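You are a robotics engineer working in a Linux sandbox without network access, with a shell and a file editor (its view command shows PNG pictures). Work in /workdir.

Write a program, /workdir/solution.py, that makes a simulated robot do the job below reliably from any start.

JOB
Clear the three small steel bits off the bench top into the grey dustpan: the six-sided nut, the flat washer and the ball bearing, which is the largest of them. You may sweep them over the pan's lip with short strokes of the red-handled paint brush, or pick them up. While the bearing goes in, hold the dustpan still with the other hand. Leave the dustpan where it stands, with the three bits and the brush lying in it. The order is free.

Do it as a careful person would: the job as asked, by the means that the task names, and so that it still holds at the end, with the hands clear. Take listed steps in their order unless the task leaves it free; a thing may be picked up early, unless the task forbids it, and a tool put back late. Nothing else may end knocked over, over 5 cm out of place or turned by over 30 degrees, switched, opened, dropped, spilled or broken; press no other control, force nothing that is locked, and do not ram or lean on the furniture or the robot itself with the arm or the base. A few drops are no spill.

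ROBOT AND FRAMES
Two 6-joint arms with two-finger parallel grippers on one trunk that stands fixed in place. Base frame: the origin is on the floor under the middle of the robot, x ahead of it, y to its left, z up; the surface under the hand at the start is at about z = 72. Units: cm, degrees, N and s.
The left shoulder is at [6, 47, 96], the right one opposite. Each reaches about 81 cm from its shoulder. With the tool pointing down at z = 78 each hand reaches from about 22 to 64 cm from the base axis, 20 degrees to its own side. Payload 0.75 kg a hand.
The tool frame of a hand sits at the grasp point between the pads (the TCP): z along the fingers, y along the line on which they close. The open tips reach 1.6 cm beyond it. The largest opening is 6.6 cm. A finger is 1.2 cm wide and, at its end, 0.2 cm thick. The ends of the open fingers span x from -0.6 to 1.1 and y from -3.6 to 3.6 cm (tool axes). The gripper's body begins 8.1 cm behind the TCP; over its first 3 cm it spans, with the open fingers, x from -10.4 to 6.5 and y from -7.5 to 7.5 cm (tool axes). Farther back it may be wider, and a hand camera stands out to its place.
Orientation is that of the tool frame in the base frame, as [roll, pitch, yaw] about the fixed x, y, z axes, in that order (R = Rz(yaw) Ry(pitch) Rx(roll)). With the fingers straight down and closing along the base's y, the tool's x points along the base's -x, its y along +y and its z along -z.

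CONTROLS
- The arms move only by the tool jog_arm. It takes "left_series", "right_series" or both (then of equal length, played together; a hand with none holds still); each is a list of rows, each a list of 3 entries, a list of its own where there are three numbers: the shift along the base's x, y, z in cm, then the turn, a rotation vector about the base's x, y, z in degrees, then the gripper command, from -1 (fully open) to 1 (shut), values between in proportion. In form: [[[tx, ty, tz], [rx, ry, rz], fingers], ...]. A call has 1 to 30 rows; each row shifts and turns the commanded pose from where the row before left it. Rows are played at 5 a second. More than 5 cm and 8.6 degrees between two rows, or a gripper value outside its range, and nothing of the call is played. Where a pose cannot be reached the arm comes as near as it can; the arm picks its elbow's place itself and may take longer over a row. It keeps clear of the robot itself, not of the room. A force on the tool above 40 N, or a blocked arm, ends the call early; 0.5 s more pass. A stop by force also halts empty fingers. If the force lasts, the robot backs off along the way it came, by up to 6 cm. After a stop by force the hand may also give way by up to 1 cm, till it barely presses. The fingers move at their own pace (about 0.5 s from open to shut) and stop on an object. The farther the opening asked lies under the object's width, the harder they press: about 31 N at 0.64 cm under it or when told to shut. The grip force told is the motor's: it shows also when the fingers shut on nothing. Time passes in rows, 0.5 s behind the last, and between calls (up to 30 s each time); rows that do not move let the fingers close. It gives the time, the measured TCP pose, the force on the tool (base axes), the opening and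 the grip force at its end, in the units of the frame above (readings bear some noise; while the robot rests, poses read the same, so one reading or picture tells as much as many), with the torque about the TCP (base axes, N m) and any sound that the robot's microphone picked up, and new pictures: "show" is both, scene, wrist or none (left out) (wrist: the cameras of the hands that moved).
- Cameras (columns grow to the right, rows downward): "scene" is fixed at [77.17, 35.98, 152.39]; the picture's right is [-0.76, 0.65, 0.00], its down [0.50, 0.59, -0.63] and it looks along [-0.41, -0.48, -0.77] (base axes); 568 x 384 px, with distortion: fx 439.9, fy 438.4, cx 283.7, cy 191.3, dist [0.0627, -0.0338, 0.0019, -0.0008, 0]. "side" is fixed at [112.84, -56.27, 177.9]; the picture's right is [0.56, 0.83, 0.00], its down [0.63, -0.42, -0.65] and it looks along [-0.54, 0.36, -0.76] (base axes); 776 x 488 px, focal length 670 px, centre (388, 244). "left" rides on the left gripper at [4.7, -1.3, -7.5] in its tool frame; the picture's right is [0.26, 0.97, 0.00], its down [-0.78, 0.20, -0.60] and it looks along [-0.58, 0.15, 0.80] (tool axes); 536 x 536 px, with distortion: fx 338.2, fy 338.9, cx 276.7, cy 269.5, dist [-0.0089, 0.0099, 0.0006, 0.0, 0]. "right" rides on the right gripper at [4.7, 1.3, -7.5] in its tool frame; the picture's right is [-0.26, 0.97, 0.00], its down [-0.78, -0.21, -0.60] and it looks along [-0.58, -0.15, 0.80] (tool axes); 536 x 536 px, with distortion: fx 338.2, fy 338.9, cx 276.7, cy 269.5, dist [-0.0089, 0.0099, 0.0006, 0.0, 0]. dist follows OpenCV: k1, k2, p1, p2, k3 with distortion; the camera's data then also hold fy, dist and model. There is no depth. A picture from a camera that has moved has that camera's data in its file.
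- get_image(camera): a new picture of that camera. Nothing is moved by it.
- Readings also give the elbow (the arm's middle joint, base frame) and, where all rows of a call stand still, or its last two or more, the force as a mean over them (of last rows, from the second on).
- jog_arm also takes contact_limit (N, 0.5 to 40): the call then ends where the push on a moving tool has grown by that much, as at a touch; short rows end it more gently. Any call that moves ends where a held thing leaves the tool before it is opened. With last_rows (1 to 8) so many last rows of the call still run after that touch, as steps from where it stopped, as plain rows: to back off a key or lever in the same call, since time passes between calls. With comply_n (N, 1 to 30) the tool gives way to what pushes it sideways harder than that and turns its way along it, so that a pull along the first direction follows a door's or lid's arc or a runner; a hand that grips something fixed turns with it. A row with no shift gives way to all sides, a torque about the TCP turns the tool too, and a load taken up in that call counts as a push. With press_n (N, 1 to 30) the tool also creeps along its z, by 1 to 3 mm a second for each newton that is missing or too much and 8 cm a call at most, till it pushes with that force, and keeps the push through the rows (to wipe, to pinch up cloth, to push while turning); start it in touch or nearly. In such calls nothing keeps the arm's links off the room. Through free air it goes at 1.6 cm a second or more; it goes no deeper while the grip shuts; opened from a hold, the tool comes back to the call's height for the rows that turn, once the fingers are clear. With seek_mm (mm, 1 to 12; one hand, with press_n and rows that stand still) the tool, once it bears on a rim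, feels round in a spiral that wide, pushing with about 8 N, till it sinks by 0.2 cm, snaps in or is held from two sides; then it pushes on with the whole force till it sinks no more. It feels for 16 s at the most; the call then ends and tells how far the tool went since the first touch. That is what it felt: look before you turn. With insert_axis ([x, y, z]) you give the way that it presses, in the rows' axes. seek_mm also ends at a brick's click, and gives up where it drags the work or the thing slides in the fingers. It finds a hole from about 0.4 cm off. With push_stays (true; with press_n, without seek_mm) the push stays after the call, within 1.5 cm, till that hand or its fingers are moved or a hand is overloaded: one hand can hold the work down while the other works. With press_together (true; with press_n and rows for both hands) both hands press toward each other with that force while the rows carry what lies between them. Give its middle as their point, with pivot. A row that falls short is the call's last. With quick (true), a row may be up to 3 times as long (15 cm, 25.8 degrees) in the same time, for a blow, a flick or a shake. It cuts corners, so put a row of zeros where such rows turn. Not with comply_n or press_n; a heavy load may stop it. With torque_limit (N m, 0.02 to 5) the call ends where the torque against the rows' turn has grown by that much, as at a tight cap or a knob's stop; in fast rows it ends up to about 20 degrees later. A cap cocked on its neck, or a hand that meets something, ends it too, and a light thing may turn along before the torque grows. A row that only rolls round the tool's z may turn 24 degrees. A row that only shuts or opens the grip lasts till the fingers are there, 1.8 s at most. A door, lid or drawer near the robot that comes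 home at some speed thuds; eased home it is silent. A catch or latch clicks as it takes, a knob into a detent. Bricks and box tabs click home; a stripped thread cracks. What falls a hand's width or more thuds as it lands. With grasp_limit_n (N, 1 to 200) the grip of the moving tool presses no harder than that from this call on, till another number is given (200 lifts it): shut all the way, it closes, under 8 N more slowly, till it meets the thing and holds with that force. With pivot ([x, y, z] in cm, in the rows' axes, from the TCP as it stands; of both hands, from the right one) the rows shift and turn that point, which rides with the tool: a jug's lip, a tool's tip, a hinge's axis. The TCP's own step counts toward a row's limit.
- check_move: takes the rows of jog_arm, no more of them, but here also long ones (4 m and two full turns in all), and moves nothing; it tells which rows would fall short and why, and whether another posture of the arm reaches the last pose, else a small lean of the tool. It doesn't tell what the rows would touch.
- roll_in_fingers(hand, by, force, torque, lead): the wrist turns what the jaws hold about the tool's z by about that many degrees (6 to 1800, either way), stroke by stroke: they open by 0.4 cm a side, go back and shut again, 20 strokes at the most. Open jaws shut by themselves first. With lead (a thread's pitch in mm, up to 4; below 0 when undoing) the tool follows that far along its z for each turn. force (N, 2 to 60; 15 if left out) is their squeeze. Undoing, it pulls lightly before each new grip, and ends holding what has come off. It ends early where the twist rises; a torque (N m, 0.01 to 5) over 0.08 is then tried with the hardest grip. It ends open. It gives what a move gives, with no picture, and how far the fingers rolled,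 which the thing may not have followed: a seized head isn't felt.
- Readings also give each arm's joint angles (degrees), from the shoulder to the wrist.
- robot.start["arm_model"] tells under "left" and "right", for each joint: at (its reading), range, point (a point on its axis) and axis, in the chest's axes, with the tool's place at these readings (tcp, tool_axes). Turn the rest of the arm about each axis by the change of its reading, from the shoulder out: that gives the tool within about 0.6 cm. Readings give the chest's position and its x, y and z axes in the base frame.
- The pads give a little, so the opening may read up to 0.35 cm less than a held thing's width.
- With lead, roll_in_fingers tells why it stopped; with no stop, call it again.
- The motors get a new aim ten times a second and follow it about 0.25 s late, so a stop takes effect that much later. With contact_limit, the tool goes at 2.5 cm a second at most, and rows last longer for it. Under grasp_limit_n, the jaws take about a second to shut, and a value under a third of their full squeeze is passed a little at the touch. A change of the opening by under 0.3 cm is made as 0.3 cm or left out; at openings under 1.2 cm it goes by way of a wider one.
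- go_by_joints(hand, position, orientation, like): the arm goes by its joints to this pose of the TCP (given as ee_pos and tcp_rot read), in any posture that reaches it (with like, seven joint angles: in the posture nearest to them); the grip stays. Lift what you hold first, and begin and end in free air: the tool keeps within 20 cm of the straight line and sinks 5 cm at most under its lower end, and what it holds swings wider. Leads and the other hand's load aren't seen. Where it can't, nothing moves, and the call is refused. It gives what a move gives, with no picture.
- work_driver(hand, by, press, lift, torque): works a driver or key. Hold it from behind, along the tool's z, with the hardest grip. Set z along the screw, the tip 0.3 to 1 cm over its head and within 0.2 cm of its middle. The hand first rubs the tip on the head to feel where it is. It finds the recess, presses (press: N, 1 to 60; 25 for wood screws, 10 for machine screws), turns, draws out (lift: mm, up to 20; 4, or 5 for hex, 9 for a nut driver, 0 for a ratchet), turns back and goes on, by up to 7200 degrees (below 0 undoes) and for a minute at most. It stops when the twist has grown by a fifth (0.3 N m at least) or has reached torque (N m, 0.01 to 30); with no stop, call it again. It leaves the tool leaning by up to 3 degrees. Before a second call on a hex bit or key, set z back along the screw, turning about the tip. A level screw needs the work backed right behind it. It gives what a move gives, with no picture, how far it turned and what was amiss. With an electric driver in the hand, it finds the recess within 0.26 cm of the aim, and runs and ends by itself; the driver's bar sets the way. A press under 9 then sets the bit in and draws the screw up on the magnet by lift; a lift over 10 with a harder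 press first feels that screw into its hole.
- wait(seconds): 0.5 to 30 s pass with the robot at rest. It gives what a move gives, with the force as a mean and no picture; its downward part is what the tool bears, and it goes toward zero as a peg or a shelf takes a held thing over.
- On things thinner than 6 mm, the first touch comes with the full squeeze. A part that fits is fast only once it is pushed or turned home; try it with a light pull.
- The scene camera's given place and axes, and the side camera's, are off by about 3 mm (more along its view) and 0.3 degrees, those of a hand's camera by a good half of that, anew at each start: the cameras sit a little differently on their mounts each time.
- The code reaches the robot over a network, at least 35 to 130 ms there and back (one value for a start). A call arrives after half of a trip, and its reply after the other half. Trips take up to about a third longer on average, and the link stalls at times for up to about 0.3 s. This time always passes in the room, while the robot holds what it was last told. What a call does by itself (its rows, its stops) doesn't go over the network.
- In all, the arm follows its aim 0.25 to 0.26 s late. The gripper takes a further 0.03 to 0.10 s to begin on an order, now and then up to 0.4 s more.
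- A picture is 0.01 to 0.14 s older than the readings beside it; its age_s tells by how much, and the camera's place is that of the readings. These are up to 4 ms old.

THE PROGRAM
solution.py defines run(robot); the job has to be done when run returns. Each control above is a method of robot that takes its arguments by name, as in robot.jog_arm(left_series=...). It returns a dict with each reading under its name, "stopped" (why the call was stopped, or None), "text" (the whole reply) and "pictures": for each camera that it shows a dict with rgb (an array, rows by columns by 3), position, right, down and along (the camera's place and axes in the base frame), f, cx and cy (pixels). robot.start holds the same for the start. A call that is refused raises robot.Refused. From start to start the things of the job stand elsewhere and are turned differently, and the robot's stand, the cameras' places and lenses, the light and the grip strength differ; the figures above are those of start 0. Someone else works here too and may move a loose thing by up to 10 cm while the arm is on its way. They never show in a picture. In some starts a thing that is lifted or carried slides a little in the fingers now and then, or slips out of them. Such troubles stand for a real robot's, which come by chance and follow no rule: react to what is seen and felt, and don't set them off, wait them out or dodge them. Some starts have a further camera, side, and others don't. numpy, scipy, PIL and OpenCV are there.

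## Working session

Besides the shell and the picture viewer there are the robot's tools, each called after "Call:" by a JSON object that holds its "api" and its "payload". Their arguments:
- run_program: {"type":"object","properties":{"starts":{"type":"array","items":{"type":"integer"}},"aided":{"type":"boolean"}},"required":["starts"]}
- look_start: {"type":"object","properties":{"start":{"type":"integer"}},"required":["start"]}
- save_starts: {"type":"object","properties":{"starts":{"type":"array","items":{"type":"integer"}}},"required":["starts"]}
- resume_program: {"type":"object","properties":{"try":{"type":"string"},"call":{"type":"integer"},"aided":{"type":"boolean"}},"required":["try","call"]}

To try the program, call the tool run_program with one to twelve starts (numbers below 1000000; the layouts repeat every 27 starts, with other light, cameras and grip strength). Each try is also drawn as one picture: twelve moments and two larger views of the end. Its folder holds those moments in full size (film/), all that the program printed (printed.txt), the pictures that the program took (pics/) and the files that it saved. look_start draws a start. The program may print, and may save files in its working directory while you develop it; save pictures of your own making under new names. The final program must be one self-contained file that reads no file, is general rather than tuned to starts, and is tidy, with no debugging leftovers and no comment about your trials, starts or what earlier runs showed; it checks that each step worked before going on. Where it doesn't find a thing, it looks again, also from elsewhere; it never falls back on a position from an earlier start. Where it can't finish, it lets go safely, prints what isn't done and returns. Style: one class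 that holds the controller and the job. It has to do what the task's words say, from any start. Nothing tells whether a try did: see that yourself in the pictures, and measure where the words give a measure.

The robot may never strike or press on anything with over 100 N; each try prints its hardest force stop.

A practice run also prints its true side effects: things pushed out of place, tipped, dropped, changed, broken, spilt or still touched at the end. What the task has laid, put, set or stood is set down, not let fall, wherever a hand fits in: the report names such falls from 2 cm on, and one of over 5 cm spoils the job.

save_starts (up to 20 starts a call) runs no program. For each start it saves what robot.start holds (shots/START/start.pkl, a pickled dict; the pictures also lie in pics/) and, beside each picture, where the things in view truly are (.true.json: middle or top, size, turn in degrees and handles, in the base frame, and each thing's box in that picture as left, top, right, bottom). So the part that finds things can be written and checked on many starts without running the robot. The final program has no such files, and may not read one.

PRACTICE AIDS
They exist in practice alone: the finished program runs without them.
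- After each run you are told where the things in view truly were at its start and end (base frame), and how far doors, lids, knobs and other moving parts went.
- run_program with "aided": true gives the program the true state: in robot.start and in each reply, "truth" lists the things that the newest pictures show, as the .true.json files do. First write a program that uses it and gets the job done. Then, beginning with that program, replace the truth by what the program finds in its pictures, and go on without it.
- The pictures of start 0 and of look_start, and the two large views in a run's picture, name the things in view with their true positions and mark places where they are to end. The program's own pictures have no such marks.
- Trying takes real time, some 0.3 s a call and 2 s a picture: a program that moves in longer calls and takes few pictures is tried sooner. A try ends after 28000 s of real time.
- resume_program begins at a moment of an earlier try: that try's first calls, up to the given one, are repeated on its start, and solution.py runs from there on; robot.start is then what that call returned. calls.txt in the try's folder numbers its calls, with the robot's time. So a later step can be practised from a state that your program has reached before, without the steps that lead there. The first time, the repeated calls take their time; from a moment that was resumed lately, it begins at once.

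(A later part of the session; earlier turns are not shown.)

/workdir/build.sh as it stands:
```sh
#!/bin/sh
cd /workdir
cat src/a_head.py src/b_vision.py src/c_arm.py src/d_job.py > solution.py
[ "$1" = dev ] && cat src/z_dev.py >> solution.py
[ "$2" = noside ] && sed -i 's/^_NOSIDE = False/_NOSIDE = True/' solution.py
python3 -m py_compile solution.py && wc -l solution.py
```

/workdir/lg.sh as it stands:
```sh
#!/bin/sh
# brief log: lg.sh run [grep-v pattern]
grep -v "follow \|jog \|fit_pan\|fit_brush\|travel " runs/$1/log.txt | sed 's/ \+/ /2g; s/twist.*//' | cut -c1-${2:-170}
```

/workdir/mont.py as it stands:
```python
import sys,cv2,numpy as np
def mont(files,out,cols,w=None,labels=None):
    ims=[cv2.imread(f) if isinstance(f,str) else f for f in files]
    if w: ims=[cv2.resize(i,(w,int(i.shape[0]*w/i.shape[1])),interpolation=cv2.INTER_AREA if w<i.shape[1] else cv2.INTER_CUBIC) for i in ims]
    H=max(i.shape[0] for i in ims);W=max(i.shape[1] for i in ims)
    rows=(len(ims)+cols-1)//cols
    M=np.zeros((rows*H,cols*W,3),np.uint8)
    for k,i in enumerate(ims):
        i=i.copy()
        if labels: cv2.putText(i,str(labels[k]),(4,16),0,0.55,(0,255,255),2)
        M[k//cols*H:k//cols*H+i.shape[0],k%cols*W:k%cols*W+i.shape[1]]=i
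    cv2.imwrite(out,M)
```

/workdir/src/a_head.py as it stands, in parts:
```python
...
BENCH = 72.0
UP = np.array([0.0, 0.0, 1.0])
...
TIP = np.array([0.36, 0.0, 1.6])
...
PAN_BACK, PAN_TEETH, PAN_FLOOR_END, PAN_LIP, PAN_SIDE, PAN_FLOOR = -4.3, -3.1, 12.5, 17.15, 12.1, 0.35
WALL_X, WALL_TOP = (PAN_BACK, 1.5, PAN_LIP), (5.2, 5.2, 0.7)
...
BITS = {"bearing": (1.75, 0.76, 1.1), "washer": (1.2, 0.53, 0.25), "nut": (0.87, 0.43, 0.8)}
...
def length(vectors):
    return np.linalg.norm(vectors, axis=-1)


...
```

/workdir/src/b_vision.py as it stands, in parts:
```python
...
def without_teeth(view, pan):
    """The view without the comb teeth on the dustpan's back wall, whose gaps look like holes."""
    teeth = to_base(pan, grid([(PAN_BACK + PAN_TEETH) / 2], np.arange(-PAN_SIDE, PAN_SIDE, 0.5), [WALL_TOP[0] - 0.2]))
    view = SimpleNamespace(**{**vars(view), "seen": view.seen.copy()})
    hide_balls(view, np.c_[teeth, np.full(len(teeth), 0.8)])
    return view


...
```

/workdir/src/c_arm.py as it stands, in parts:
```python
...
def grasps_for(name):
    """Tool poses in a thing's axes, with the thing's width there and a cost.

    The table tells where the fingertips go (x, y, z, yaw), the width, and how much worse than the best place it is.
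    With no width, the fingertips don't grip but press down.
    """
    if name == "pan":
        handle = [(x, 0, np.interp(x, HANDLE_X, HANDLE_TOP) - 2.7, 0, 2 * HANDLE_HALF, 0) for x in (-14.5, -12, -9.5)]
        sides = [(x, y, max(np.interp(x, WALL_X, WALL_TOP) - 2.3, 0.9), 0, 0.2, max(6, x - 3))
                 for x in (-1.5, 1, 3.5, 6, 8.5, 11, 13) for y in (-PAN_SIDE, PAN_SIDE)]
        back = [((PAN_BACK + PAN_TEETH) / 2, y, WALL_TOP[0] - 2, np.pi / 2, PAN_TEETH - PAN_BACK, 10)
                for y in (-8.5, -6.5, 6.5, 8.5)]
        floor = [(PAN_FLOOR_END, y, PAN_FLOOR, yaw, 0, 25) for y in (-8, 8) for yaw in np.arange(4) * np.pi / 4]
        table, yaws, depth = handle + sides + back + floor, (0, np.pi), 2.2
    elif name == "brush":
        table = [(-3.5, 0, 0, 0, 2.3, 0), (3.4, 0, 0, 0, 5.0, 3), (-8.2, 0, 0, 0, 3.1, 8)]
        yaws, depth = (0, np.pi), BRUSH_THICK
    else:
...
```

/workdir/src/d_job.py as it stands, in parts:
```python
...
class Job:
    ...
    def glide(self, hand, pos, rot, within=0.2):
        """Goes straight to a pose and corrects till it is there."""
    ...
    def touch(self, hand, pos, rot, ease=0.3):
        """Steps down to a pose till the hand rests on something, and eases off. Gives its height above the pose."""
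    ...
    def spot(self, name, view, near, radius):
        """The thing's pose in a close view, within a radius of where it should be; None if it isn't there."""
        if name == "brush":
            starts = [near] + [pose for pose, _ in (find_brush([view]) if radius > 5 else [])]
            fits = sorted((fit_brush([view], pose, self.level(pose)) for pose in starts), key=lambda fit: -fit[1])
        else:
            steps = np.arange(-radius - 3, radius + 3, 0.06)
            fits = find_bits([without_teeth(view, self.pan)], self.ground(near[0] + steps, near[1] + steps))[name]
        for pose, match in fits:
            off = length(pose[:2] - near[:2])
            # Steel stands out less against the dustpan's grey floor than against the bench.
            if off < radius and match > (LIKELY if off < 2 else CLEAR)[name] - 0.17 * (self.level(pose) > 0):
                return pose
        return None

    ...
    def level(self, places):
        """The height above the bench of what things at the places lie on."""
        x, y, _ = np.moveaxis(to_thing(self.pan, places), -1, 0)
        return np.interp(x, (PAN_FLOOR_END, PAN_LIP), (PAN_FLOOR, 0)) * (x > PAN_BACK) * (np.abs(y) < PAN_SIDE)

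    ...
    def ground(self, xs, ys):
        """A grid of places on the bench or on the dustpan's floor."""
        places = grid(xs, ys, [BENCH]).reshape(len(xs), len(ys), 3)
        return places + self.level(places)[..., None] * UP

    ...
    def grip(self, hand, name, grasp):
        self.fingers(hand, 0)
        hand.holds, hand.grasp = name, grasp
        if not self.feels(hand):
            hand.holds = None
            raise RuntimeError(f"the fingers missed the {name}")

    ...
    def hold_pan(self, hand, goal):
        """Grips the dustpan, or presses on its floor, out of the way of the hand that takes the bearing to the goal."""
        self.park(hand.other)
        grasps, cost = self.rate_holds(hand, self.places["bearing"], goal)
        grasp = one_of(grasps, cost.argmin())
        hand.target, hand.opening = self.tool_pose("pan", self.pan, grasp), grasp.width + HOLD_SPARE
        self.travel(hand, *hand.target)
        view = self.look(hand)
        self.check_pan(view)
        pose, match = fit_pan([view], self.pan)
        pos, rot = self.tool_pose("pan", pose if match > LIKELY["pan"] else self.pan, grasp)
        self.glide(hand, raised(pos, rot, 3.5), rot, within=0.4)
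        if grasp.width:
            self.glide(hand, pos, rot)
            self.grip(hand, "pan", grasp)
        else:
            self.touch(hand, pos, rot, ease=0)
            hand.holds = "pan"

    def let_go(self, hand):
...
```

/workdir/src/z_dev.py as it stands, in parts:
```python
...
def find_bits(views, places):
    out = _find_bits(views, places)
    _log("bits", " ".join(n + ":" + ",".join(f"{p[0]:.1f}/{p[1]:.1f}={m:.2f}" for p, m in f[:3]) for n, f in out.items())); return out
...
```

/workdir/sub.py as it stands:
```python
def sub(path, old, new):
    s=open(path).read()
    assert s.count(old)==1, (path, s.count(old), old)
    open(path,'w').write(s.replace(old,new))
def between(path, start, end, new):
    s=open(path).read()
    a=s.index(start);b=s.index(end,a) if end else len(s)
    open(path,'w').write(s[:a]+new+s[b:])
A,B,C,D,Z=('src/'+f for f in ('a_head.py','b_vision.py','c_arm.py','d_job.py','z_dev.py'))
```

View /workdir/v/x.png

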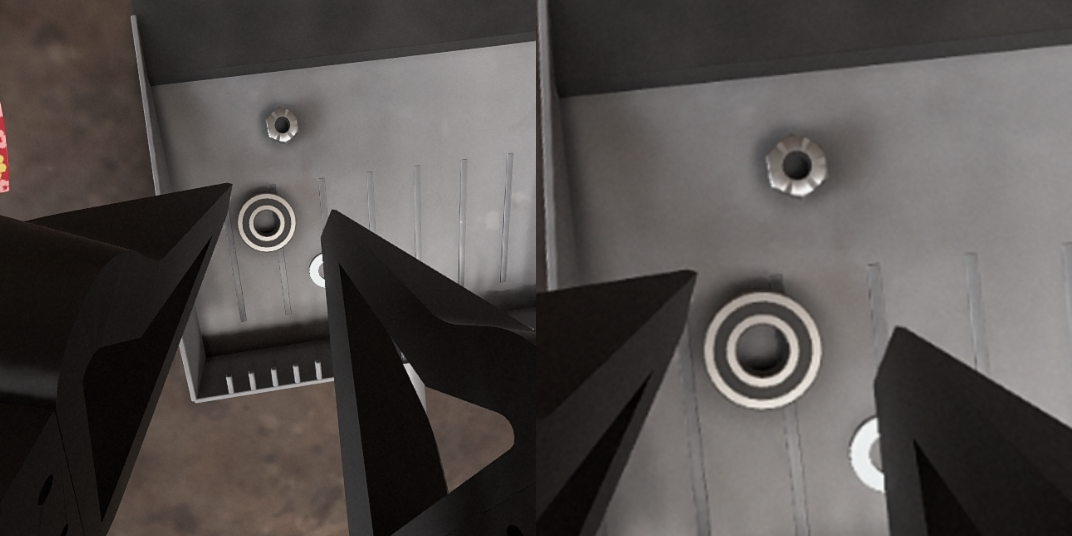

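```bash
cd /workdir && python3 - <<'E'
from sub import *
sub(D,'''            fits = find_bits([without_teeth(view, self.pan)], self.ground(near[0] + steps, near[1] + steps))[name]
''','''            found = find_bits([without_teeth(view, self.pan)], self.ground(near[0] + steps, near[1] + steps))
            fits = found[name]
            if self.level(near) > 0:
                # On the dustpan's floor their shadows make the bits look alike.
                fits = fits + [fit for kind in BITS for fit in found[kind] if length(fit[0][:2] - near[:2]) < 1.5]
''')
sub(D,'''        if grasp.width:
            self.glide(hand, pos, rot)
            self.grip(hand, "pan", grasp)
        else:
            self.touch(hand, pos, rot, ease=0)
            hand.holds = "pan"
''','''        if (pos + rot @ TIP)[2] < BENCH + 1:
            pos = pos + (self.touch(hand, pos, rot, ease=0) + 0.5) * UP
        if grasp.width:
            self.glide(hand, pos, rot)
            self.grip(hand, "pan", grasp)
        hand.holds = "pan"
''')
sub(C,'''        sides = [(x, y, max(np.interp(x, WALL_X, WALL_TOP) - 2.3, 0.9), 0, 0.2, max(6, x - 3))
''','''        sides = [(x, y, np.interp(x, WALL_X, WALL_TOP) - 2.3 if x < 8 else PAN_FLOOR, 0, 0.2, max(6, x - 3))
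''')
E
./build.sh dev noside; python3 t_plan.py "(11,16,22)" 2>&1 | cut -c1-260
```

```text
1376 solution.py
11  hold[ 8.9 12.1]t10a67 |be l c0 t0 a38,62 [ 8.1 -6. ] |br r c18 t30F a67,69 [5. 1.]52 |wa l c4 t-5 a65,62 [ 9.3 -1.2] |nu l c5 t10 a67,65 [ 5.7 -9.6] 8s
16  hold[13.5 12.1]t30a78 |be l c1 t0 a42,64 [ 9.3 -7.2] |br r c28 t-5 a64,65 [34.  4.]RELAY-92 |br l c17 t0 a66,76 [7. 1.]-128 |wa l c7 t25 a62,71 [5.7 8.4] |nu l c5 t0 a38,66 [10.5 -2.4] 11s
22  hold[ 13.5 -12.1]t20a44 |be l c7 t10 a51,72 [ 0.9 -4.8] |br r c1 t0 a54,61 [ 6. -1.]120 |wa l c11 t25 a63,73 [ 4.5 -7.2] |nu l c19 t20 a62,68 [ 2.1 -8.4] 10s
```

Call:
{"api": "run_program", "payload": {"starts": [118,124,126,130,119,120], "aided": true}}

```text
start 118: the program ran to its end; ended at 588 s after 380 calls; force stops 1, the hardest at 40 N; side effects: dustpan was pushed out of place; picture: runs/011_start118/film.png
truly, at the start (base frame, cm): nut middle [38.6, 36.2, 72.4], turned -102.0 degrees; dustpan middle [51.2, 6.9, 75.2], turned 7.0 degrees; washer middle [35.1, 26.3, 72.1], turned 76.0 degrees; spare bearing middle [29.6, 31.0, 72.5], turned -20.0 degrees; paint brush middle [55.3, -19.1, 72.8], turned -179.0 degrees; burnt copper hank middle [52.5, -34.1, 72.9], turned -55.0 degrees
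truly, at the end (base frame, cm): nut middle [33.3, 7.8, 72.8], turned -155.0 degrees; dustpan middle [33.1, -4.4, 75.2], turned 57.0 degrees; washer middle [35.4, 5.0, 72.5], turned 43.0 degrees; spare bearing middle [29.7, -0.8, 72.9], turned 15.0 degrees; paint brush middle [36.0, -0.2, 73.2], turned -34.0 degrees; burnt copper hank middle [52.5, -34.1, 72.9], turned -55.0 degrees; burnt copper hank middle [53.6, -39.8, 72.9], turned -160.0 degrees; copper scrap tray middle [55.5, -38.4, 73.7], turned -88.0 degrees; burnt copper hank middle [57.9, -36.2, 72.9], turned -102.0 degrees; burnt copper hank middle [57.6, -43.4, 72.9], turned -32.0 degrees; kitchen scale tare button middle [70.4, -44.4, 73.9], slid to -0.0 (shut 0.0, open 0.2)
truly, parts that move: kitchen scale tare button slides from 0 (shut) to 2 (open) mm: -0 at the start, -0 to -0 on the way, -0 at the end; pliers handle turns from 0 (shut) to 32 (open) degrees: -0 at the start, -0 to -0 on the way, -0 at the end
Setback: the left hand's move ended early (stopped in row 7 (left hand): the held thing left the tool; the commanded pose is now the measured one).
Setback: the dustpan has been moved.
Setback: the left hand's move ended early (stopped in row 5 (left hand): the force on the tool passed its limit at 40 N (the readings are from after the stop); the commanded pose is now the measured one).
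Setback: no hand can take the brush to the dustpan.
Setback: the dustpan has been moved.
Setback: the fingers don't get round the washer.
The bits and the brush lie in the dustpan.
calls 380 pictures 75 t 587.6

start 124: the program ran to its end; ended at 542 s after 322 calls; force stops 0; side effects: none; picture: runs/011_start124/film.png
truly, at the start (base frame, cm): nut middle [37.1, 38.1, 72.4], turned -82.0 degrees; dustpan middle [59.9, 11.6, 75.2], turned 172.0 degrees; washer middle [49.1, 47.8, 72.1], turned 173.0 degrees; spare bearing middle [41.9, 40.9, 72.5], turned -16.0 degrees; paint brush middle [49.3, -12.4, 72.8], turned -16.0 degrees; burnt copper hank middle [57.5, -25.9, 72.9], turned -55.0 degrees
truly, at the end (base frame, cm): nut middle [49.8, 17.4, 72.8], turned -108.0 degrees; dustpan middle [59.1, 11.5, 75.2], turned 172.0 degrees; washer middle [49.1, 15.0, 72.6], turned 135.0 degrees; spare bearing middle [51.6, 20.9, 73.0], turned 1.0 degrees; paint brush middle [53.1, 11.7, 73.2], turned 44.0 degrees; burnt copper hank middle [58.6, -31.6, 72.9], turned -160.0 degrees; burnt copper hank middle [57.5, -25.9, 72.9], turned -55.0 degrees; copper scrap tray middle [60.5, -30.2, 73.7], turned -88.0 degrees; burnt copper hank middle [62.6, -35.2, 72.9], turned -32.0 degrees; burnt copper hank middle [62.9, -28.0, 72.9], turned -102.0 degrees; tape drawer middle [46.0, 20.6, 58.6], slid to 0.0 (shut 0.0, open 32.0)
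truly, parts that move: parts drawer slides from 0 (shut) to 320 (open) mm: 0 at the start, 0 to 0 on the way, 0 at the end; tape drawer slides from 0 (shut) to 320 (open) mm: 0 at the start, 0 to 0 on the way, 0 at the end; pliers handle turns from 0 (shut) to 32 (open) degrees: -0 at the start, -0 to -0 on the way, -0 at the end; kitchen scale tare button slides from 0 (shut) to 2 (open) mm: -0 at the start, -0 to -0 on the way, -0 at the end
Setback: the right hand's move ended early (out of reach).
Setback: the fingers don't get round the bearing.
Setback: the right hand doesn't get to its place.
The bits and the brush lie in the dustpan.
calls 322 pictures 56 t 542.4

start 126: the program did not end by itself; ended at 79 s after 37 calls; force stops 0; side effects: none; picture: runs/011_start126/film.png
truly, at the start (base frame, cm): nut middle [48.7, 25.1, 72.4], turned -25.0 degrees; dustpan middle [43.6, -2.0, 75.2], turned -87.0 degrees; washer middle [40.9, 23.9, 72.1], turned -23.0 degrees; spare bearing middle [23.5, 23.2, 72.5], turned 54.0 degrees; paint brush middle [48.7, -28.0, 72.8], turned -3.0 degrees
truly, at the end (base frame, cm): nut middle [48.7, 25.1, 72.4], turned -25.0 degrees; dustpan middle [43.6, -2.0, 75.2], turned -87.0 degrees; washer middle [40.9, 23.9, 72.1], turned -23.0 degrees; spare bearing middle [23.5, 23.2, 72.5], turned 54.0 degrees; paint brush middle [48.7, -28.0, 72.8], turned -3.0 degrees; burnt copper hank middle [52.5, -41.4, 72.9], turned -55.0 degrees; burnt copper hank middle [53.6, -47.1, 72.9], turned -160.0 degrees; copper scrap tray middle [55.5, -45.7, 73.7], turned -88.0 degrees; burnt copper hank middle [57.9, -43.5, 72.9], turned -102.0 degrees; burnt copper hank middle [57.6, -50.7, 72.9], turned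 -32.0 degrees; taped screwdriver middle [70.6, 53.2, 72.9], turned 21.0 degrees
truly, parts that move: pliers handle turns from 0 (shut) to 32 (open) degrees: -0 at the start, -0 to -0 on the way, -0 at the end; kitchen scale tare button slides from 0 (shut) to 2 (open) mm: -0 at the start, -0 to -0 on the way, -0 at the end

start 130: the program ran to its end; ended at 454 s after 280 calls; force stops 0; side effects: none; picture: runs/011_start130/film.png
truly, at the start (base frame, cm): nut middle [47.3, 25.4, 72.4], turned -142.0 degrees; dustpan middle [44.1, -1.7, 75.2], turned -81.0 degrees; washer middle [46.6, 29.2, 72.1], turned -45.0 degrees; spare bearing middle [37.5, 22.4, 72.5], turned -113.0 degrees; paint brush middle [52.0, -27.5, 72.8], turned 0.0 degrees
truly, at the end (base frame, cm): nut middle [40.4, -8.7, 72.8], turned -43.0 degrees; dustpan middle [44.0, -1.6, 75.2], turned -82.0 degrees; washer middle [43.1, -3.0, 72.5], turned -38.0 degrees; spare bearing middle [37.5, -5.6, 72.9], turned -127.0 degrees; paint brush middle [44.2, -8.7, 73.2], turned 39.0 degrees; burnt copper hank middle [52.5, -46.2, 72.9], turned -55.0 degrees; burnt copper hank middle [53.6, -51.9, 72.9], turned -160.0 degrees; copper scrap tray middle [55.5, -50.5, 73.7], turned -88.0 degrees; burnt copper hank middle [57.9, -48.3, 72.9], turned -102.0 degrees; burnt copper hank middle [57.6, -55.5, 72.9], turned -32.0 degrees; taped screwdriver middle [70.6, 48.2, 72.9], turned 21.0 degrees
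truly, parts that move: parts drawer slides from 0 (shut) to 320 (open) mm: 0 at the start, 0 to 0 on the way, 0 at the end; pliers handle turns from 0 (shut) to 32 (open) degrees: -0 at the start, -0 to -0 on the way, -0 at the end; kitchen scale tare button slides from 0 (shut) to 2 (open) mm: -0 at the start, -0 to -0 on the way, -0 at the end; tape drawer slides from 0 (shut) to 320 (open) mm: 0 at the start, 0 to 0 on the way, 0 at the end
Setback: the fingers missed the washer.
The bits and the brush lie in the dustpan.
calls 280 pictures 61 t 454.4

start 119: the program ran to its end; ended at 389 s after 222 calls; force stops 0; side effects: none; picture: runs/011_start119/film.png
truly, at the start (base frame, cm): nut middle [59.3, 24.4, 72.4], turned -85.0 degrees; dustpan middle [53.0, 6.4, 75.2], turned 169.0 degrees; washer middle [56.8, 26.0, 72.1], turned -15.0 degrees; spare bearing middle [29.3, 24.3, 72.5], turned 90.0 degrees; paint brush middle [65.0, -18.9, 72.8], turned -177.0 degrees; parts drawer middle [46.0, -23.7, 58.6], slid to 0.0 (shut 0.0, open 32.0)
truly, at the end (base frame, cm): nut middle [45.7, 16.8, 72.8], turned 64.0 degrees; dustpan middle [52.9, 6.3, 75.2], turned 169.0 degrees; washer middle [42.9, 8.2, 72.6], turned -44.0 degrees; spare bearing middle [46.6, 13.1, 73.0], turned 160.0 degrees; paint brush middle [48.3, 6.4, 73.2], turned -140.0 degrees; burnt copper hank middle [57.5, -35.6, 72.9], turned -55.0 degrees; burnt copper hank middle [58.6, -41.3, 72.9], turned -160.0 degrees; copper scrap tray middle [60.5, -39.9, 73.7], turned -88.0 degrees; burnt copper hank middle [62.9, -37.7, 72.9], turned -102.0 degrees; burnt copper hank middle [62.6, -44.9, 72.9], turned -32.0 degrees; tape drawer middle [46.0, 20.6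, 58.6], slid to 0.0 (shut 0.0, open 32.0)
truly, parts that move: parts drawer slides from 0 (shut) to 320 (open) mm: 0 at the start, 0 to 0 on the way, 0 at the end; tape drawer slides from 0 (shut) to 320 (open) mm: 0 at the start, 0 to 0 on the way, 0 at the end; kitchen scale tare button slides from 0 (shut) to 2 (open) mm: -0 at the start, -0 to -0 on the way, -0 at the end; pliers handle turns from 0 (shut) to 32 (open) degrees: -0 at the start, -0 to -0 on the way, -0 at the end
The bits and the brush lie in the dustpan.
calls 222 pictures 52 t 388.8

start 120: the program ran to its end; ended at 394 s after 250 calls; force stops 0; side effects: none; picture: runs/011_start120/film.png
truly, at the start (base frame, cm): nut middle [32.0, 18.9, 72.4], turned 164.0 degrees; dustpan middle [55.6, 0.8, 75.2], turned 147.0 degrees; washer middle [61.3, 25.2, 72.1], turned 88.0 degrees; spare bearing middle [31.2, 36.1, 72.5], turned -62.0 degrees; paint brush middle [52.0, -22.5, 72.8], turned 0.0 degrees
truly, at the end (base frame, cm): nut middle [46.4, 5.3, 72.8], turned -53.0 degrees; dustpan middle [55.8, 1.3, 75.2], turned 147.0 degrees; washer middle [48.8, 7.3, 72.5], turned 53.0 degrees; spare bearing middle [52.0, 12.5, 73.0], turned 148.0 degrees; paint brush middle [52.2, 5.0, 73.2], turned 27.0 degrees; burnt copper hank middle [52.5, -41.2, 72.9], turned -55.0 degrees; burnt copper hank middle [53.6, -46.9, 72.9], turned -160.0 degrees; copper scrap tray middle [55.5, -45.5, 73.7], turned -88.0 degrees; burnt copper hank middle [57.9, -43.3, 72.9], turned -102.0 degrees; burnt copper hank middle [57.6, -50.5, 72.9], turned -32.0 degrees; taped screwdriver middle [70.6, 53.2, 72.9], turned 21.0 degrees
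truly, parts that move: pliers handle turns from 0 (shut) to 32 (open) degrees: -0 at the start, -0 to -0 on the way, -0 at the end; kitchen scale tare button slides from 0 (shut) to 2 (open) mm: -0 at the start, -0 to -0 on the way, -0 at the end
The bits and the brush lie in the dustpan.
calls 250 pictures 54 t 393.6
```

```bash
cd /workdir && ./lg.sh 011_start118 230 | grep -v "^ *bits" | sed -n '/put_away brush/,/put_away washer/p' | head -80; echo; echo ==== 126; ls runs/011_start126; cat runs/011_start126/printed.txt | tail; tail -5 runs/011_start126/calls.txt | cut -c1-200; tail -12 runs/011_start126/log.txt | cut -c1-200
```

```text
> put_away brush [call 83 t=150.1]
  > sight brush [call 83 t=150.1]
    plan brush right cost 29.8 direct False tilt 0 w5.0 yaw -179 goal [-23.3 -0.36]
    look #24 r z84.7 reg shift [-0.11 -0.02 -0.38] 
    spot brush near [ 55.65 -19.1 -178.97] -> [ 55.45 -19.15 -178.57] truth ([55.3, -19.1, 72.8], -179.0, 0)
  > pick brush [call 86 t=162.9]
    look #25 r z76.8 - shift [-0.11 -0.02 -0.38] 
    spot brush near [ 55.45 -19.15 -178.57] -> [ 55.7 -19.2 179.89] truth ([55.3, -19.1, 72.8], -179.0, 0)
    > touch [call 90 t=168.8]
    touch height 0.04
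    look #26 r z74.0 - shift [-0.11 -0.02 -0.42] 
    spot brush near [ 55.7 -19.2 179.89] -> [ 55.75 -19.2 179.43] truth ([55.3, -19.1, 72.8], -179.0, 0)
    fingers r 0.0 -> 5.0 at [ 52.94 -19.26 73.61] F[4.6, 1.7, 8.3] 32.8
    grip brush [2.92 0. 1.6 ] tilt 0 w 5.0
  choose_goal [ 28. 4. -100.] in pan [-23.3 -0.36]
  > set_down [call 101 t=182.1]
    > touch [call 106 t=195.5]
    touch height 0.30
    fingers r 6.2 -> 6.16 at [27.45 1.39 73.93] F[-8.8, -12.9, 6.4] 0.0
    look #27 r z85.6 reg shift [ 0.25 -0.25 -0.62] 
    locate_pan [51.12 7.08 6.89] 0.65 was [51.12 6.92 6.32] truth ([51.2, 6.9, 75.2], 7.0, 0)
    spot brush near [ 28. 4. -100.] -> [ 28.3 3.7 -97.54] truth ([28.4, 3.3, 72.8], -98.0, 0)
> put_away brush [call 119 t=210.0]
  > sight brush [call 119 t=210.0]
    plan brush left cost 15.8 direct True tilt 30 w2.3 yaw 262 goal [ 8. -0.]
    look #28 l z85.0 reg shift [-0.32 0.24 -0.45] 
    spot brush near [ 28.3 3.7 -97.54] -> [ 28.35 3.65 -97.08] truth ([28.4, 3.3, 72.8], -98.0, 0)
  > pick brush [call 122 t=221.0]
    look #29 l z76.6 - shift [-0.32 0.24 -0.45] 
    spot brush near [ 28.35 3.65 -97.08] -> [ 28.45 3.7 -97.54] truth ([28.4, 3.3, 72.8], -98.0, 0)
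    > touch [call 126 t=227.8]
    touch height 0.09
    look #30 l z74.0 - shift [-0.32 0.24 -0.54] 
    spot brush near [ 28.45 3.7 -97.54] -> [ 28.5 3.75 -97.54] truth ([28.4, 3.3, 72.8], -98.0, 0)
    fingers l 0.0 -> 2.16 at [29.17 7.65 73.43] F[-1.3, 2.0, 4.9] 33.0
    grip brush [-4. 0. 1.44] tilt 30 w 2.16
  choose_goal [ 59.06 8.04 -83.11] in pan [ 8. -0.]
  > set_down [call 138 t=242.5]
    TEXT stopped in row 7 (left hand): the held thing left the tool; the commanded pose is now the measured one | time_s: 246.3 / left_ee_pos: [30.13, 11.96, 82.08] / left_tcp_rot: [178.3, -31.5, -93.4] / left_wrist_force: [-0.5, 
    ! set_down the left hand's move ended early (stopped in row 7 (left hand): the held thing left the tool; the commanded pose is now the measured one)
  ! put_away the left hand's move ended early (stopped in row 7 (left hand): the held thing left the tool; the commanded pose is now the measured one)
  fingers l 2.4 -> 2.4 at [29.82 12.2 81.55] F[-2.5, 1.5, 0.2] 0.0
  look #31 l z85.3 REGFAIL shift [-0.32 0.24 -0.54] 
  spot brush near [29.66 11.09 0. ] -> [ 29.46 7.37 -100. ] truth ([29.5, 6.9, 72.8], -100.0, 0)
> put_away brush [call 142 t=249.2]
  > sight brush [call 142 t=249.2]
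    plan brush left cost 20.7 direct True tilt -25 w2.3 yaw -100 goal [7. 0.]
    look #32 l z86.0 reg shift [-0.23 0.22 -0.44] 
    spot brush near [ 29.46 7.37 -100. ] -> [ 29.31 6.72 -99.89] truth ([29.5, 6.9, 72.8], -100.0, 0)
  > pick brush [call 144 t=257.4]
    look #33 l z77.0 - shift [-0.23 0.22 -0.44] 
    spot brush near [ 29.31 6.72 -99.89] -> [ 29.51 6.57 -99.43] truth ([29.5, 6.9, 72.8], -100.0, 0)
    > touch [call 147 t=262.4]
    touch height 0.03
    look #34 l z74.3 - shift [-0.23 0.22 -0.47] 
    spot brush near [ 29.51 6.57 -99.43] -> [ 29.61 6.82 -99.43] truth ([29.5, 6.9, 72.8], -100.0, 0)
    fingers l 0.0 -> 2.2 at [30.36 9.88 73.8 ] F[3.6, 0.5, 9.5] 32.5
    grip brush [-3.14 0. 1.8 ] tilt 25 w 2.2
  choose_goal [ 58.07 7.92 -83.11] in pan [7. 0.]
  > set_down [call 158 t=275.1]
    look #35 l z90.8 - shift [-0.23 0.22 -0.47] 
    locate_pan [55.32 4. 19.43] 0.53 was [51.12 7.08 6.89] truth ([55.6, 3.9, 75.2], 20.0, 0)
    ! set_down the dustpan has been moved
  ! put_away the dustpan has been moved
  > set_down [call 163 t=284.4]
    > touch [call 166 t=295.4]
      TEXT stopped in row 5 (left hand): the force on the tool passed its limit at 40 N (the readings are from after the stop); the commanded pose is now the measured one | time_s: 302.4 / left_ee_pos: [30.5, 9.35, 76.41] / left_t
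      ! touch the left hand's move ended early (stopped in row 5 (left hand): the force on the tool passed its limit at 40 N (the readings are from after the stop); the commanded pose is now the measured one)
    ! set_down the left hand's move ended early (stopped in row 5 (left hand): the force on the tool passed its limit at 40 N (the readings are from after the stop); the commanded pose is now the measured one)
  ! let_go the left hand's move ended early (stopped in row 5 (left hand): the force on the tool passed its limit at 40 N (the readings are from after the stop); the commanded pose is now the measured one)
> put_away brush [call 171 t=302.4]
  > sight brush [call 171 t=302.4]
    ! sight no hand can take the brush to the dustpan
  ! put_away no hand can take the brush to the dustpan
  > set_down [call 171 t=302.4]
    > touch [call 174 t=309.1]
    touch height 1.17
    fingers l 3.5 -> 3.44 at [30.77 9.55 74.88] F[-1.6, 2.9, 9.2] 0.1
    look #36 l z84.8 REGFAIL shift [-0.23 0.22 -0.47] 
    locate_pan [32.98 -4. 58.09] 0.54 was [55.32 4. 19.43] truth ([32.8, -4.0, 75.2], 58.0, 0)

==== 126
calls.txt
film
film.png
log.txt
pics
printed.txt
solution.py
33 71.2 s jog_arm
34 71.3 s get_image
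35 73.7 s jog_arm
36 73.8 s get_image
37 79.2 s jog_arm
  look #15 r z93.5 reg shift [-0.83 -0.09  0.02] twist [-2.16  0.31  0.3 ]
  follow r n10 at [ 36.   -13.96  94.14] miss [-0.    0.04  0.14] 1.7 sag [-0.2   1.92 -1.92  0.72  2.93 -0.13] F[13.3, 15.5, -0.5] w6.6
  travel height 22
  look #16 r z94.1 reg shift [-0.93 -0.35  0.08] twist [-2.28 -0.06  0.22]
  follow r n6 at [ 35.81 -34.12  94.39] miss [-0.19 -0.12  0.39] 0.8 sag [ 0.16  1.13 -1.78 -0.07  3.41  0.24] F[14.3, 6.7, 1.6] w6.6
  travel height 22
  look #17 r z94.3 reg shift [-0.31 -0.26 -0.01] twist [-1.76  1.15  0.95]
    follow r n21 at [ 33.05 -37.65  97.09] miss [ 0.05 -0.04  0.09] 2.8 sag [-0.53 -0.61 -0.14  0.86  0.82 -0.86] F[12.8, 5.1, 2.4] w6.6
    travel height 25
> search  [call 37 t=79.2]
  fit_pan [ 43.02  -2.12 -86.72] -> [ 43.02  -2.2  -86.72] 0.47
  locate_pan [ 43.02  -2.2  -86.72] 0.47 was [ 43.02  -2.12 -86.72] truth ([43.6, -2.0, 75.2], -87.0, 0)
```

View /workdir/runs/011_start118/film.png

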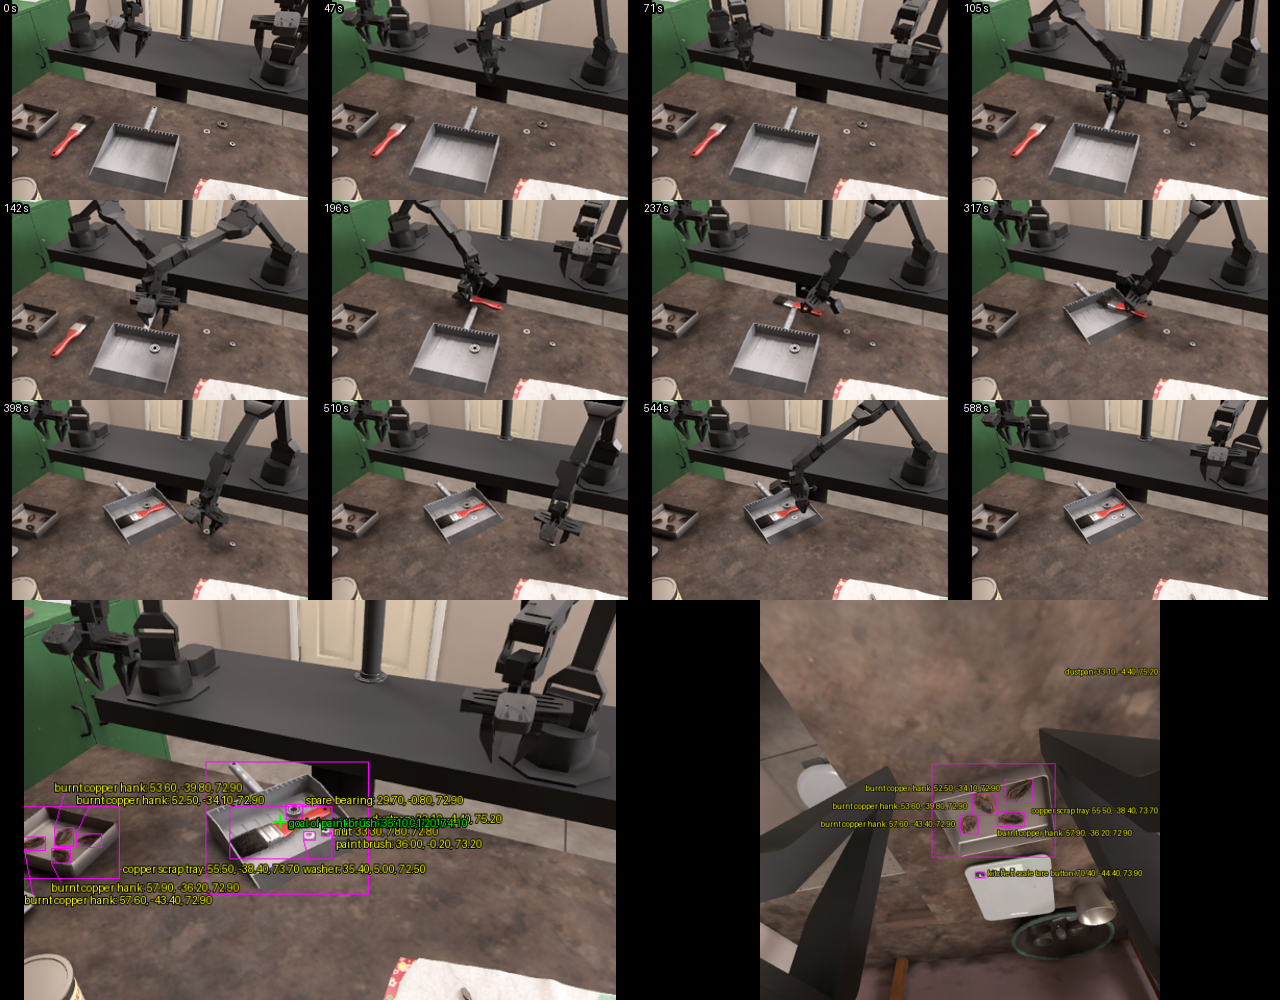

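```bash
cd /workdir && grep -n "\[call 158\|\[call 163" runs/011_start118/log.txt; sed -n '/set_down  \[call 158/,/call 171/p' runs/011_start118/log.txt | cut -c1-190 | head -30; sed -n 156,172p runs/011_start118/calls.txt | tr '\n' ';'; ls runs/011_start118/pics | grep png | sed -n 48,58p | tr '\n' ' '; grep "bits" runs/011_start1{18,19,20,26,30}/log.txt | awk -F: '{c[$1]++; if (c[$1]<=2) print}' | cut -c1-260
```

```text
335:  > set_down  [call 158 t=275.1]
349:  > set_down  [call 163 t=284.4]
  > set_down  [call 158 t=275.1]
    follow l n8 at [30.95 14.57 84.69] miss [-0.18 -0.6  -0.41] 1.8 sag [-0.08  1.32 -1.7   3.51  2.25 -3.07] F[4.7, -6.6, -9.0] w2.28
    follow l n1 at [31.07 15.04 85.15] miss [-0.06 -0.13  0.05] 0.5 sag [-0.08  1.45 -1.92  3.12  2.25 -2.53] F[9.4, -8.9, -8.7] w2.26
    follow l n14 at [56.73 17.64 90.34] miss [-0.06 -0.81  0.19] 2.0 sag [-0.31  2.26 -3.3   1.4   3.07 -1.44] F[-20.0, 7.5, -1.0] w2.26
    travel height 16
    look #35 l z90.8 - shift [-0.23  0.22 -0.47] twist [ 2.61  0.5  -3.3 ]
    fit_pan [51.12  7.08  6.89] -> [52.62  6.6   4.89] 0.07
    fit_pan [55.4  4.  20. ] -> [55.32  4.   19.43] 0.53
    fit_pan [  65.     8.2 -155. ] -> [  64.68    7.72 -156.89] 0.23
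    fit_pan [ 65.  -21.2  95. ] -> [ 64.76 -22.34  87.38] 0.19
    fit_pan [ 21.2 -45.2   0. ] -> [ 21.84 -45.34  -2.12] 0.21
    locate_pan [55.32  4.   19.43] 0.53 was [51.12  7.08  6.89] truth ([55.6, 3.9, 75.2], 20.0, 0)
    ! set_down the dustpan has been moved
  ! put_away the dustpan has been moved
  > set_down  [call 163 t=284.4]
    follow l n14 at [31.24 16.3  85.97] miss [0.2  0.86 0.17] 1.7 sag [ 0.42  1.   -2.    2.33  2.33 -2.68] F[13.4, -8.0, -3.0] w2.24
    travel height 12
    follow l n8 at [30.01 10.45 76.91] miss [-0.11  0.53  0.11] 1.2 sag [ 0.4   0.26 -1.33  4.72  2.25 -4.41] F[-5.8, 10.0, 7.2] w2.2
    follow l n1 at [30.08  9.95 76.65] miss [-0.04  0.03 -0.15] 0.7 sag [ 0.39  0.39 -1.38  5.63  2.25 -4.97] F[-6.6, 10.0, 7.2] w2.2
    > touch  [call 166 t=295.4]
      follow l n1 at [30.2   9.64 75.96] miss [ 0.08 -0.28  0.56] 0.6 sag [ 0.25 -0.29 -1.38  5.59  2.33 -5.33] F[-4.9, 8.4, 14.7] w2.2
      follow l n1 at [30.27  9.54 75.94] miss [ 0.15 -0.38  0.54] 1.1 sag [ 0.1  -0.85 -1.38  5.23  2.33 -5.53] F[-9.9, 11.3, 18.7] w2.2
      follow l n1 at [30.27  9.54 75.93] miss [ 0.15 -0.38  0.53] 0.9 sag [-0.1  -1.4  -1.59  4.92  2.33 -6.04] F[-5.5, 4.0, 19.8] w2.2
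      follow l n1 at [30.26  9.54 75.92] miss [ 0.14 -0.38  0.52] 0.9 sag [-0.3  -1.94 -1.81  4.64  2.33 -5.79] F[-4.6, 1.2, 25.5] w2.2
      TEXT stopped in row 5 (left hand): the force on the tool passed its limit at 40 N (the readings are from after the stop); the commanded pose is now the measured one | time_s: 302.4 / l
      ! touch the left hand's move ended early (stopped in row 5 (left hand): the force on the tool passed its limit at 40 N (the readings are from after the stop); the commanded pose is now
    ! set_down the left hand's move ended early (stopped in row 5 (left hand): the force on the tool passed its limit at 40 N (the readings are from after the stop); the commanded pose is no
  ! let_go the left hand's move ended early (stopped in row 5 (left hand): the force on the tool passed its limit at 40 N (the readings are from after the stop); the commanded pose is now th
> put_away brush [call 171 t=302.4]
156 273.1 s jog_arm;157 273.5 s get_image;158 275.1 s jog_arm;159 279.1 s jog_arm;160 280.6 s jog_arm;161 284.4 s jog_arm;162 284.8 s get_image;163 285.2 s get_image;164 291.6 s jog_arm;165 294.2 s jog_arm;166 295.4 s jog_arm;167 296.7 s jog_arm;168 298.0 s jog_arm;169 299.2 s jog_arm;170 300.5 s jog_arm;171 302.4 s jog_arm;172 306.5 s jog_arm;224_left.png 238_left.png 244_left.png 245_scene.png 257_left.png 258_scene.png 261_left.png 264_left.png 276_left.png 289_left.png 304_left.png runs/011_start118/log.txt:  bits bearing:29.6/31.2=0.69,20.6/1.4=0.29,56.8/-43.3=0.28 washer:35.0/26.5=0.70,64.8/29.3=0.35,66.8/29.3=0.31 nut:38.6/36.4=0.70,62.0/49.8=0.31,71.5/-42.9=0.30
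runs/011_start118/log.txt:  bits bearing:29.5/31.2=0.68 washer:35.1/26.5=0.70,64.8/29.3=0.34,66.8/29.2=0.30 nut:38.6/36.4=0.72,62.0/49.8=0.32,69.9/43.8=0.27
runs/011_start119/log.txt:  bits bearing:29.2/24.5=0.69,75.0/-18.0=0.34 washer:56.7/26.3=0.62,71.7/34.5=0.32,69.5/56.3=0.32 nut:59.2/24.7=0.49,67.9/0.8=0.35,71.6/57.0=0.34
runs/011_start119/log.txt:  bits bearing:29.2/24.5=0.70,75.0/-18.0=0.27,61.9/-43.8=0.25 washer:56.6/26.3=0.65,69.8/34.4=0.34,70.4/44.2=0.29 nut:59.1/24.7=0.57,71.5/57.1=0.30,76.7/46.0=0.29
runs/011_start120/log.txt:  bits bearing:31.1/35.5=0.71,42.1/-23.3=0.36 washer:61.1/24.8=0.74,19.9/2.4=0.25 nut:31.9/18.3=0.74,65.4/-12.0=0.39,61.8/49.2=0.35
runs/011_start120/log.txt:  bits bearing:31.1/35.6=0.72,42.2/-23.3=0.32 washer:61.1/24.8=0.73,64.8/28.8=0.27,68.9/60.2=0.25 nut:31.9/18.3=0.77,61.7/49.2=0.33,69.6/43.3=0.27
runs/011_start126/log.txt:  bits bearing:22.8/23.2=0.66,38.2/-27.8=0.29 washer:40.2/23.9=0.75,66.5/29.3=0.29,19.2/0.2=0.29 nut:48.1/25.1=0.64,61.7/50.0=0.31,20.0/0.2=0.30
runs/011_start130/log.txt:  bits bearing:37.9/22.3=0.73,42.5/-27.5=0.32 washer:47.0/29.1=0.76,20.7/-6.1=0.27,65.1/24.3=0.26 nut:47.7/25.3=0.64,62.4/44.6=0.44,72.0/35.7=0.29
runs/011_start130/log.txt:  bits bearing:37.9/22.3=0.73,42.6/-27.5=0.30 washer:47.0/29.1=0.75,67.3/24.0=0.26 nut:47.7/25.3=0.65,62.4/44.6=0.38,67.5/60.1=0.31
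```

```bash
cd /workdir && ls runs/011_start118/pics | grep png | awk -F_ '$1>135 && $1<180' | tr '\n' ' '; python3 - <<'E'
from mont import mont
import glob
fs=[f for f in sorted(glob.glob('runs/011_start118/pics/*.png')) if 155<=int(f.split('/')[-1][:3])<=164]
mont(fs,'v/x.png',3,520,[f.split('/')[-1] for f in fs])
E
grep -h "^search\|> search" runs/011_start1{18,19,20,26,30}/log.txt | cut -c1-220
```

```text
143_right.png 144_scene.png 147_left.png 152_left.png 164_left.png 170_left.png 172_left.png 176_left.png > search  [call 11 t=20.8]
search pan [51.    7.    6.49] ([51.2, 6.9, 75.2], 7.0, 0) be [29.6 31.2  0. ] br None wa [35.  26.5  0. ] nu [38.6 36.4  0. ]
> search  [call 37 t=79.6]
search pan [51.   7.   6.2] ([51.2, 6.9, 75.2], 7.0, 0) be [29.5 31.2  0. ] br [  55.65  -19.1  -178.97] wa [35.1 26.5  0. ] nu [38.6 36.4  0. ]
> search  [call 380 t=587.6]
search pan [32.94 -4.34 56.38] ([33.1, -4.4, 75.2], 57.0, 0) be [29.02 -0.85 50.06] br [ 36.18  -0.47 -32.81] wa [35.22  5.1   0.06] nu [33.14  7.95 -0.23]
> search  [call 11 t=21.7]
search pan [ 52.92   6.74 169.08] ([53.0, 6.4, 75.2], 169.0, 0) be [29.2 24.5  0. ] br [  65.5   -18.45 -176.56] wa [56.7 26.3  0. ] nu None
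> search  [call 37 t=81.9]
search pan [ 52.92   6.66 169.08] ([53.0, 6.4, 75.2], 169.0, 0) be [29.2 24.5  0. ] br [  65.5   -18.45 -177.02] wa [56.6 26.3  0. ] nu [59.1 24.7  0. ]
> search  [call 222 t=388.8]
search pan [ 52.88   6.94 168.51] ([52.9, 6.3, 75.2], 169.0, 0) be [46.81 13.83 -0.57] br [  48.35    6.96 -140.74] wa [43.08  8.19  0.11] nu [45.86 17.78 -0.8 ]
> search  [call 11 t=20.4]
search pan [ 55.78   0.48 147.52] ([55.6, 0.8, 75.2], 147.0, 0) be [31.1 35.5  0. ] br None wa [61.1 24.8  0. ] nu [31.9 18.3  0. ]
> search  [call 37 t=78.6]
search pan [ 55.58   0.28 147.52] ([55.6, 0.8, 75.2], 147.0, 0) be [31.1 35.6  0. ] br [ 51.75 -23.05   0.11] wa [61.1 24.8  0. ] nu [31.9 18.3  0. ]
> search  [call 250 t=393.6]
search pan [ 56.12   1.18 147.41] ([55.8, 1.3, 75.2], 147.0, 0) be [51.9 11.9  0. ] br [51.91  3.79 26.33] wa [48.74  6.76  0.92] nu [46.54  4.78  0.  ]
> search  [call 11 t=20.9]
search pan [ 43.02  -2.12 -86.72] ([43.6, -2.0, 75.2], -87.0, 0) be [22.8 23.2  0. ] br None wa [40.2 23.9  0. ] nu [48.1 25.1  0. ]
> search  [call 37 t=79.2]
> search  [call 11 t=21.1]
search pan [ 44.72  -1.6  -81.2 ] ([44.1, -1.7, 75.2], -81.0, 0) be [37.9 22.3  0. ] br None wa [47.  29.1  0. ] nu [47.7 25.3  0. ]
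> search  [call 37 t=79.6]
search pan [ 44.72  -1.6  -81.2 ] ([44.1, -1.7, 75.2], -81.0, 0) be [37.9 22.3  0. ] br [ 52.1 -27.3   0. ] wa [47.  29.1  0. ] nu [47.7 25.3  0. ]
> search  [call 280 t=454.4]
search pan [ 44.64  -1.54 -81.78] ([44.0, -1.6, 75.2], -82.0, 0) be [37.9 -5.6  0. ] br [44.63 -8.49 37.48] wa [43.6 -3.1  0. ] nu [41.65 -7.63 -0.29]
```

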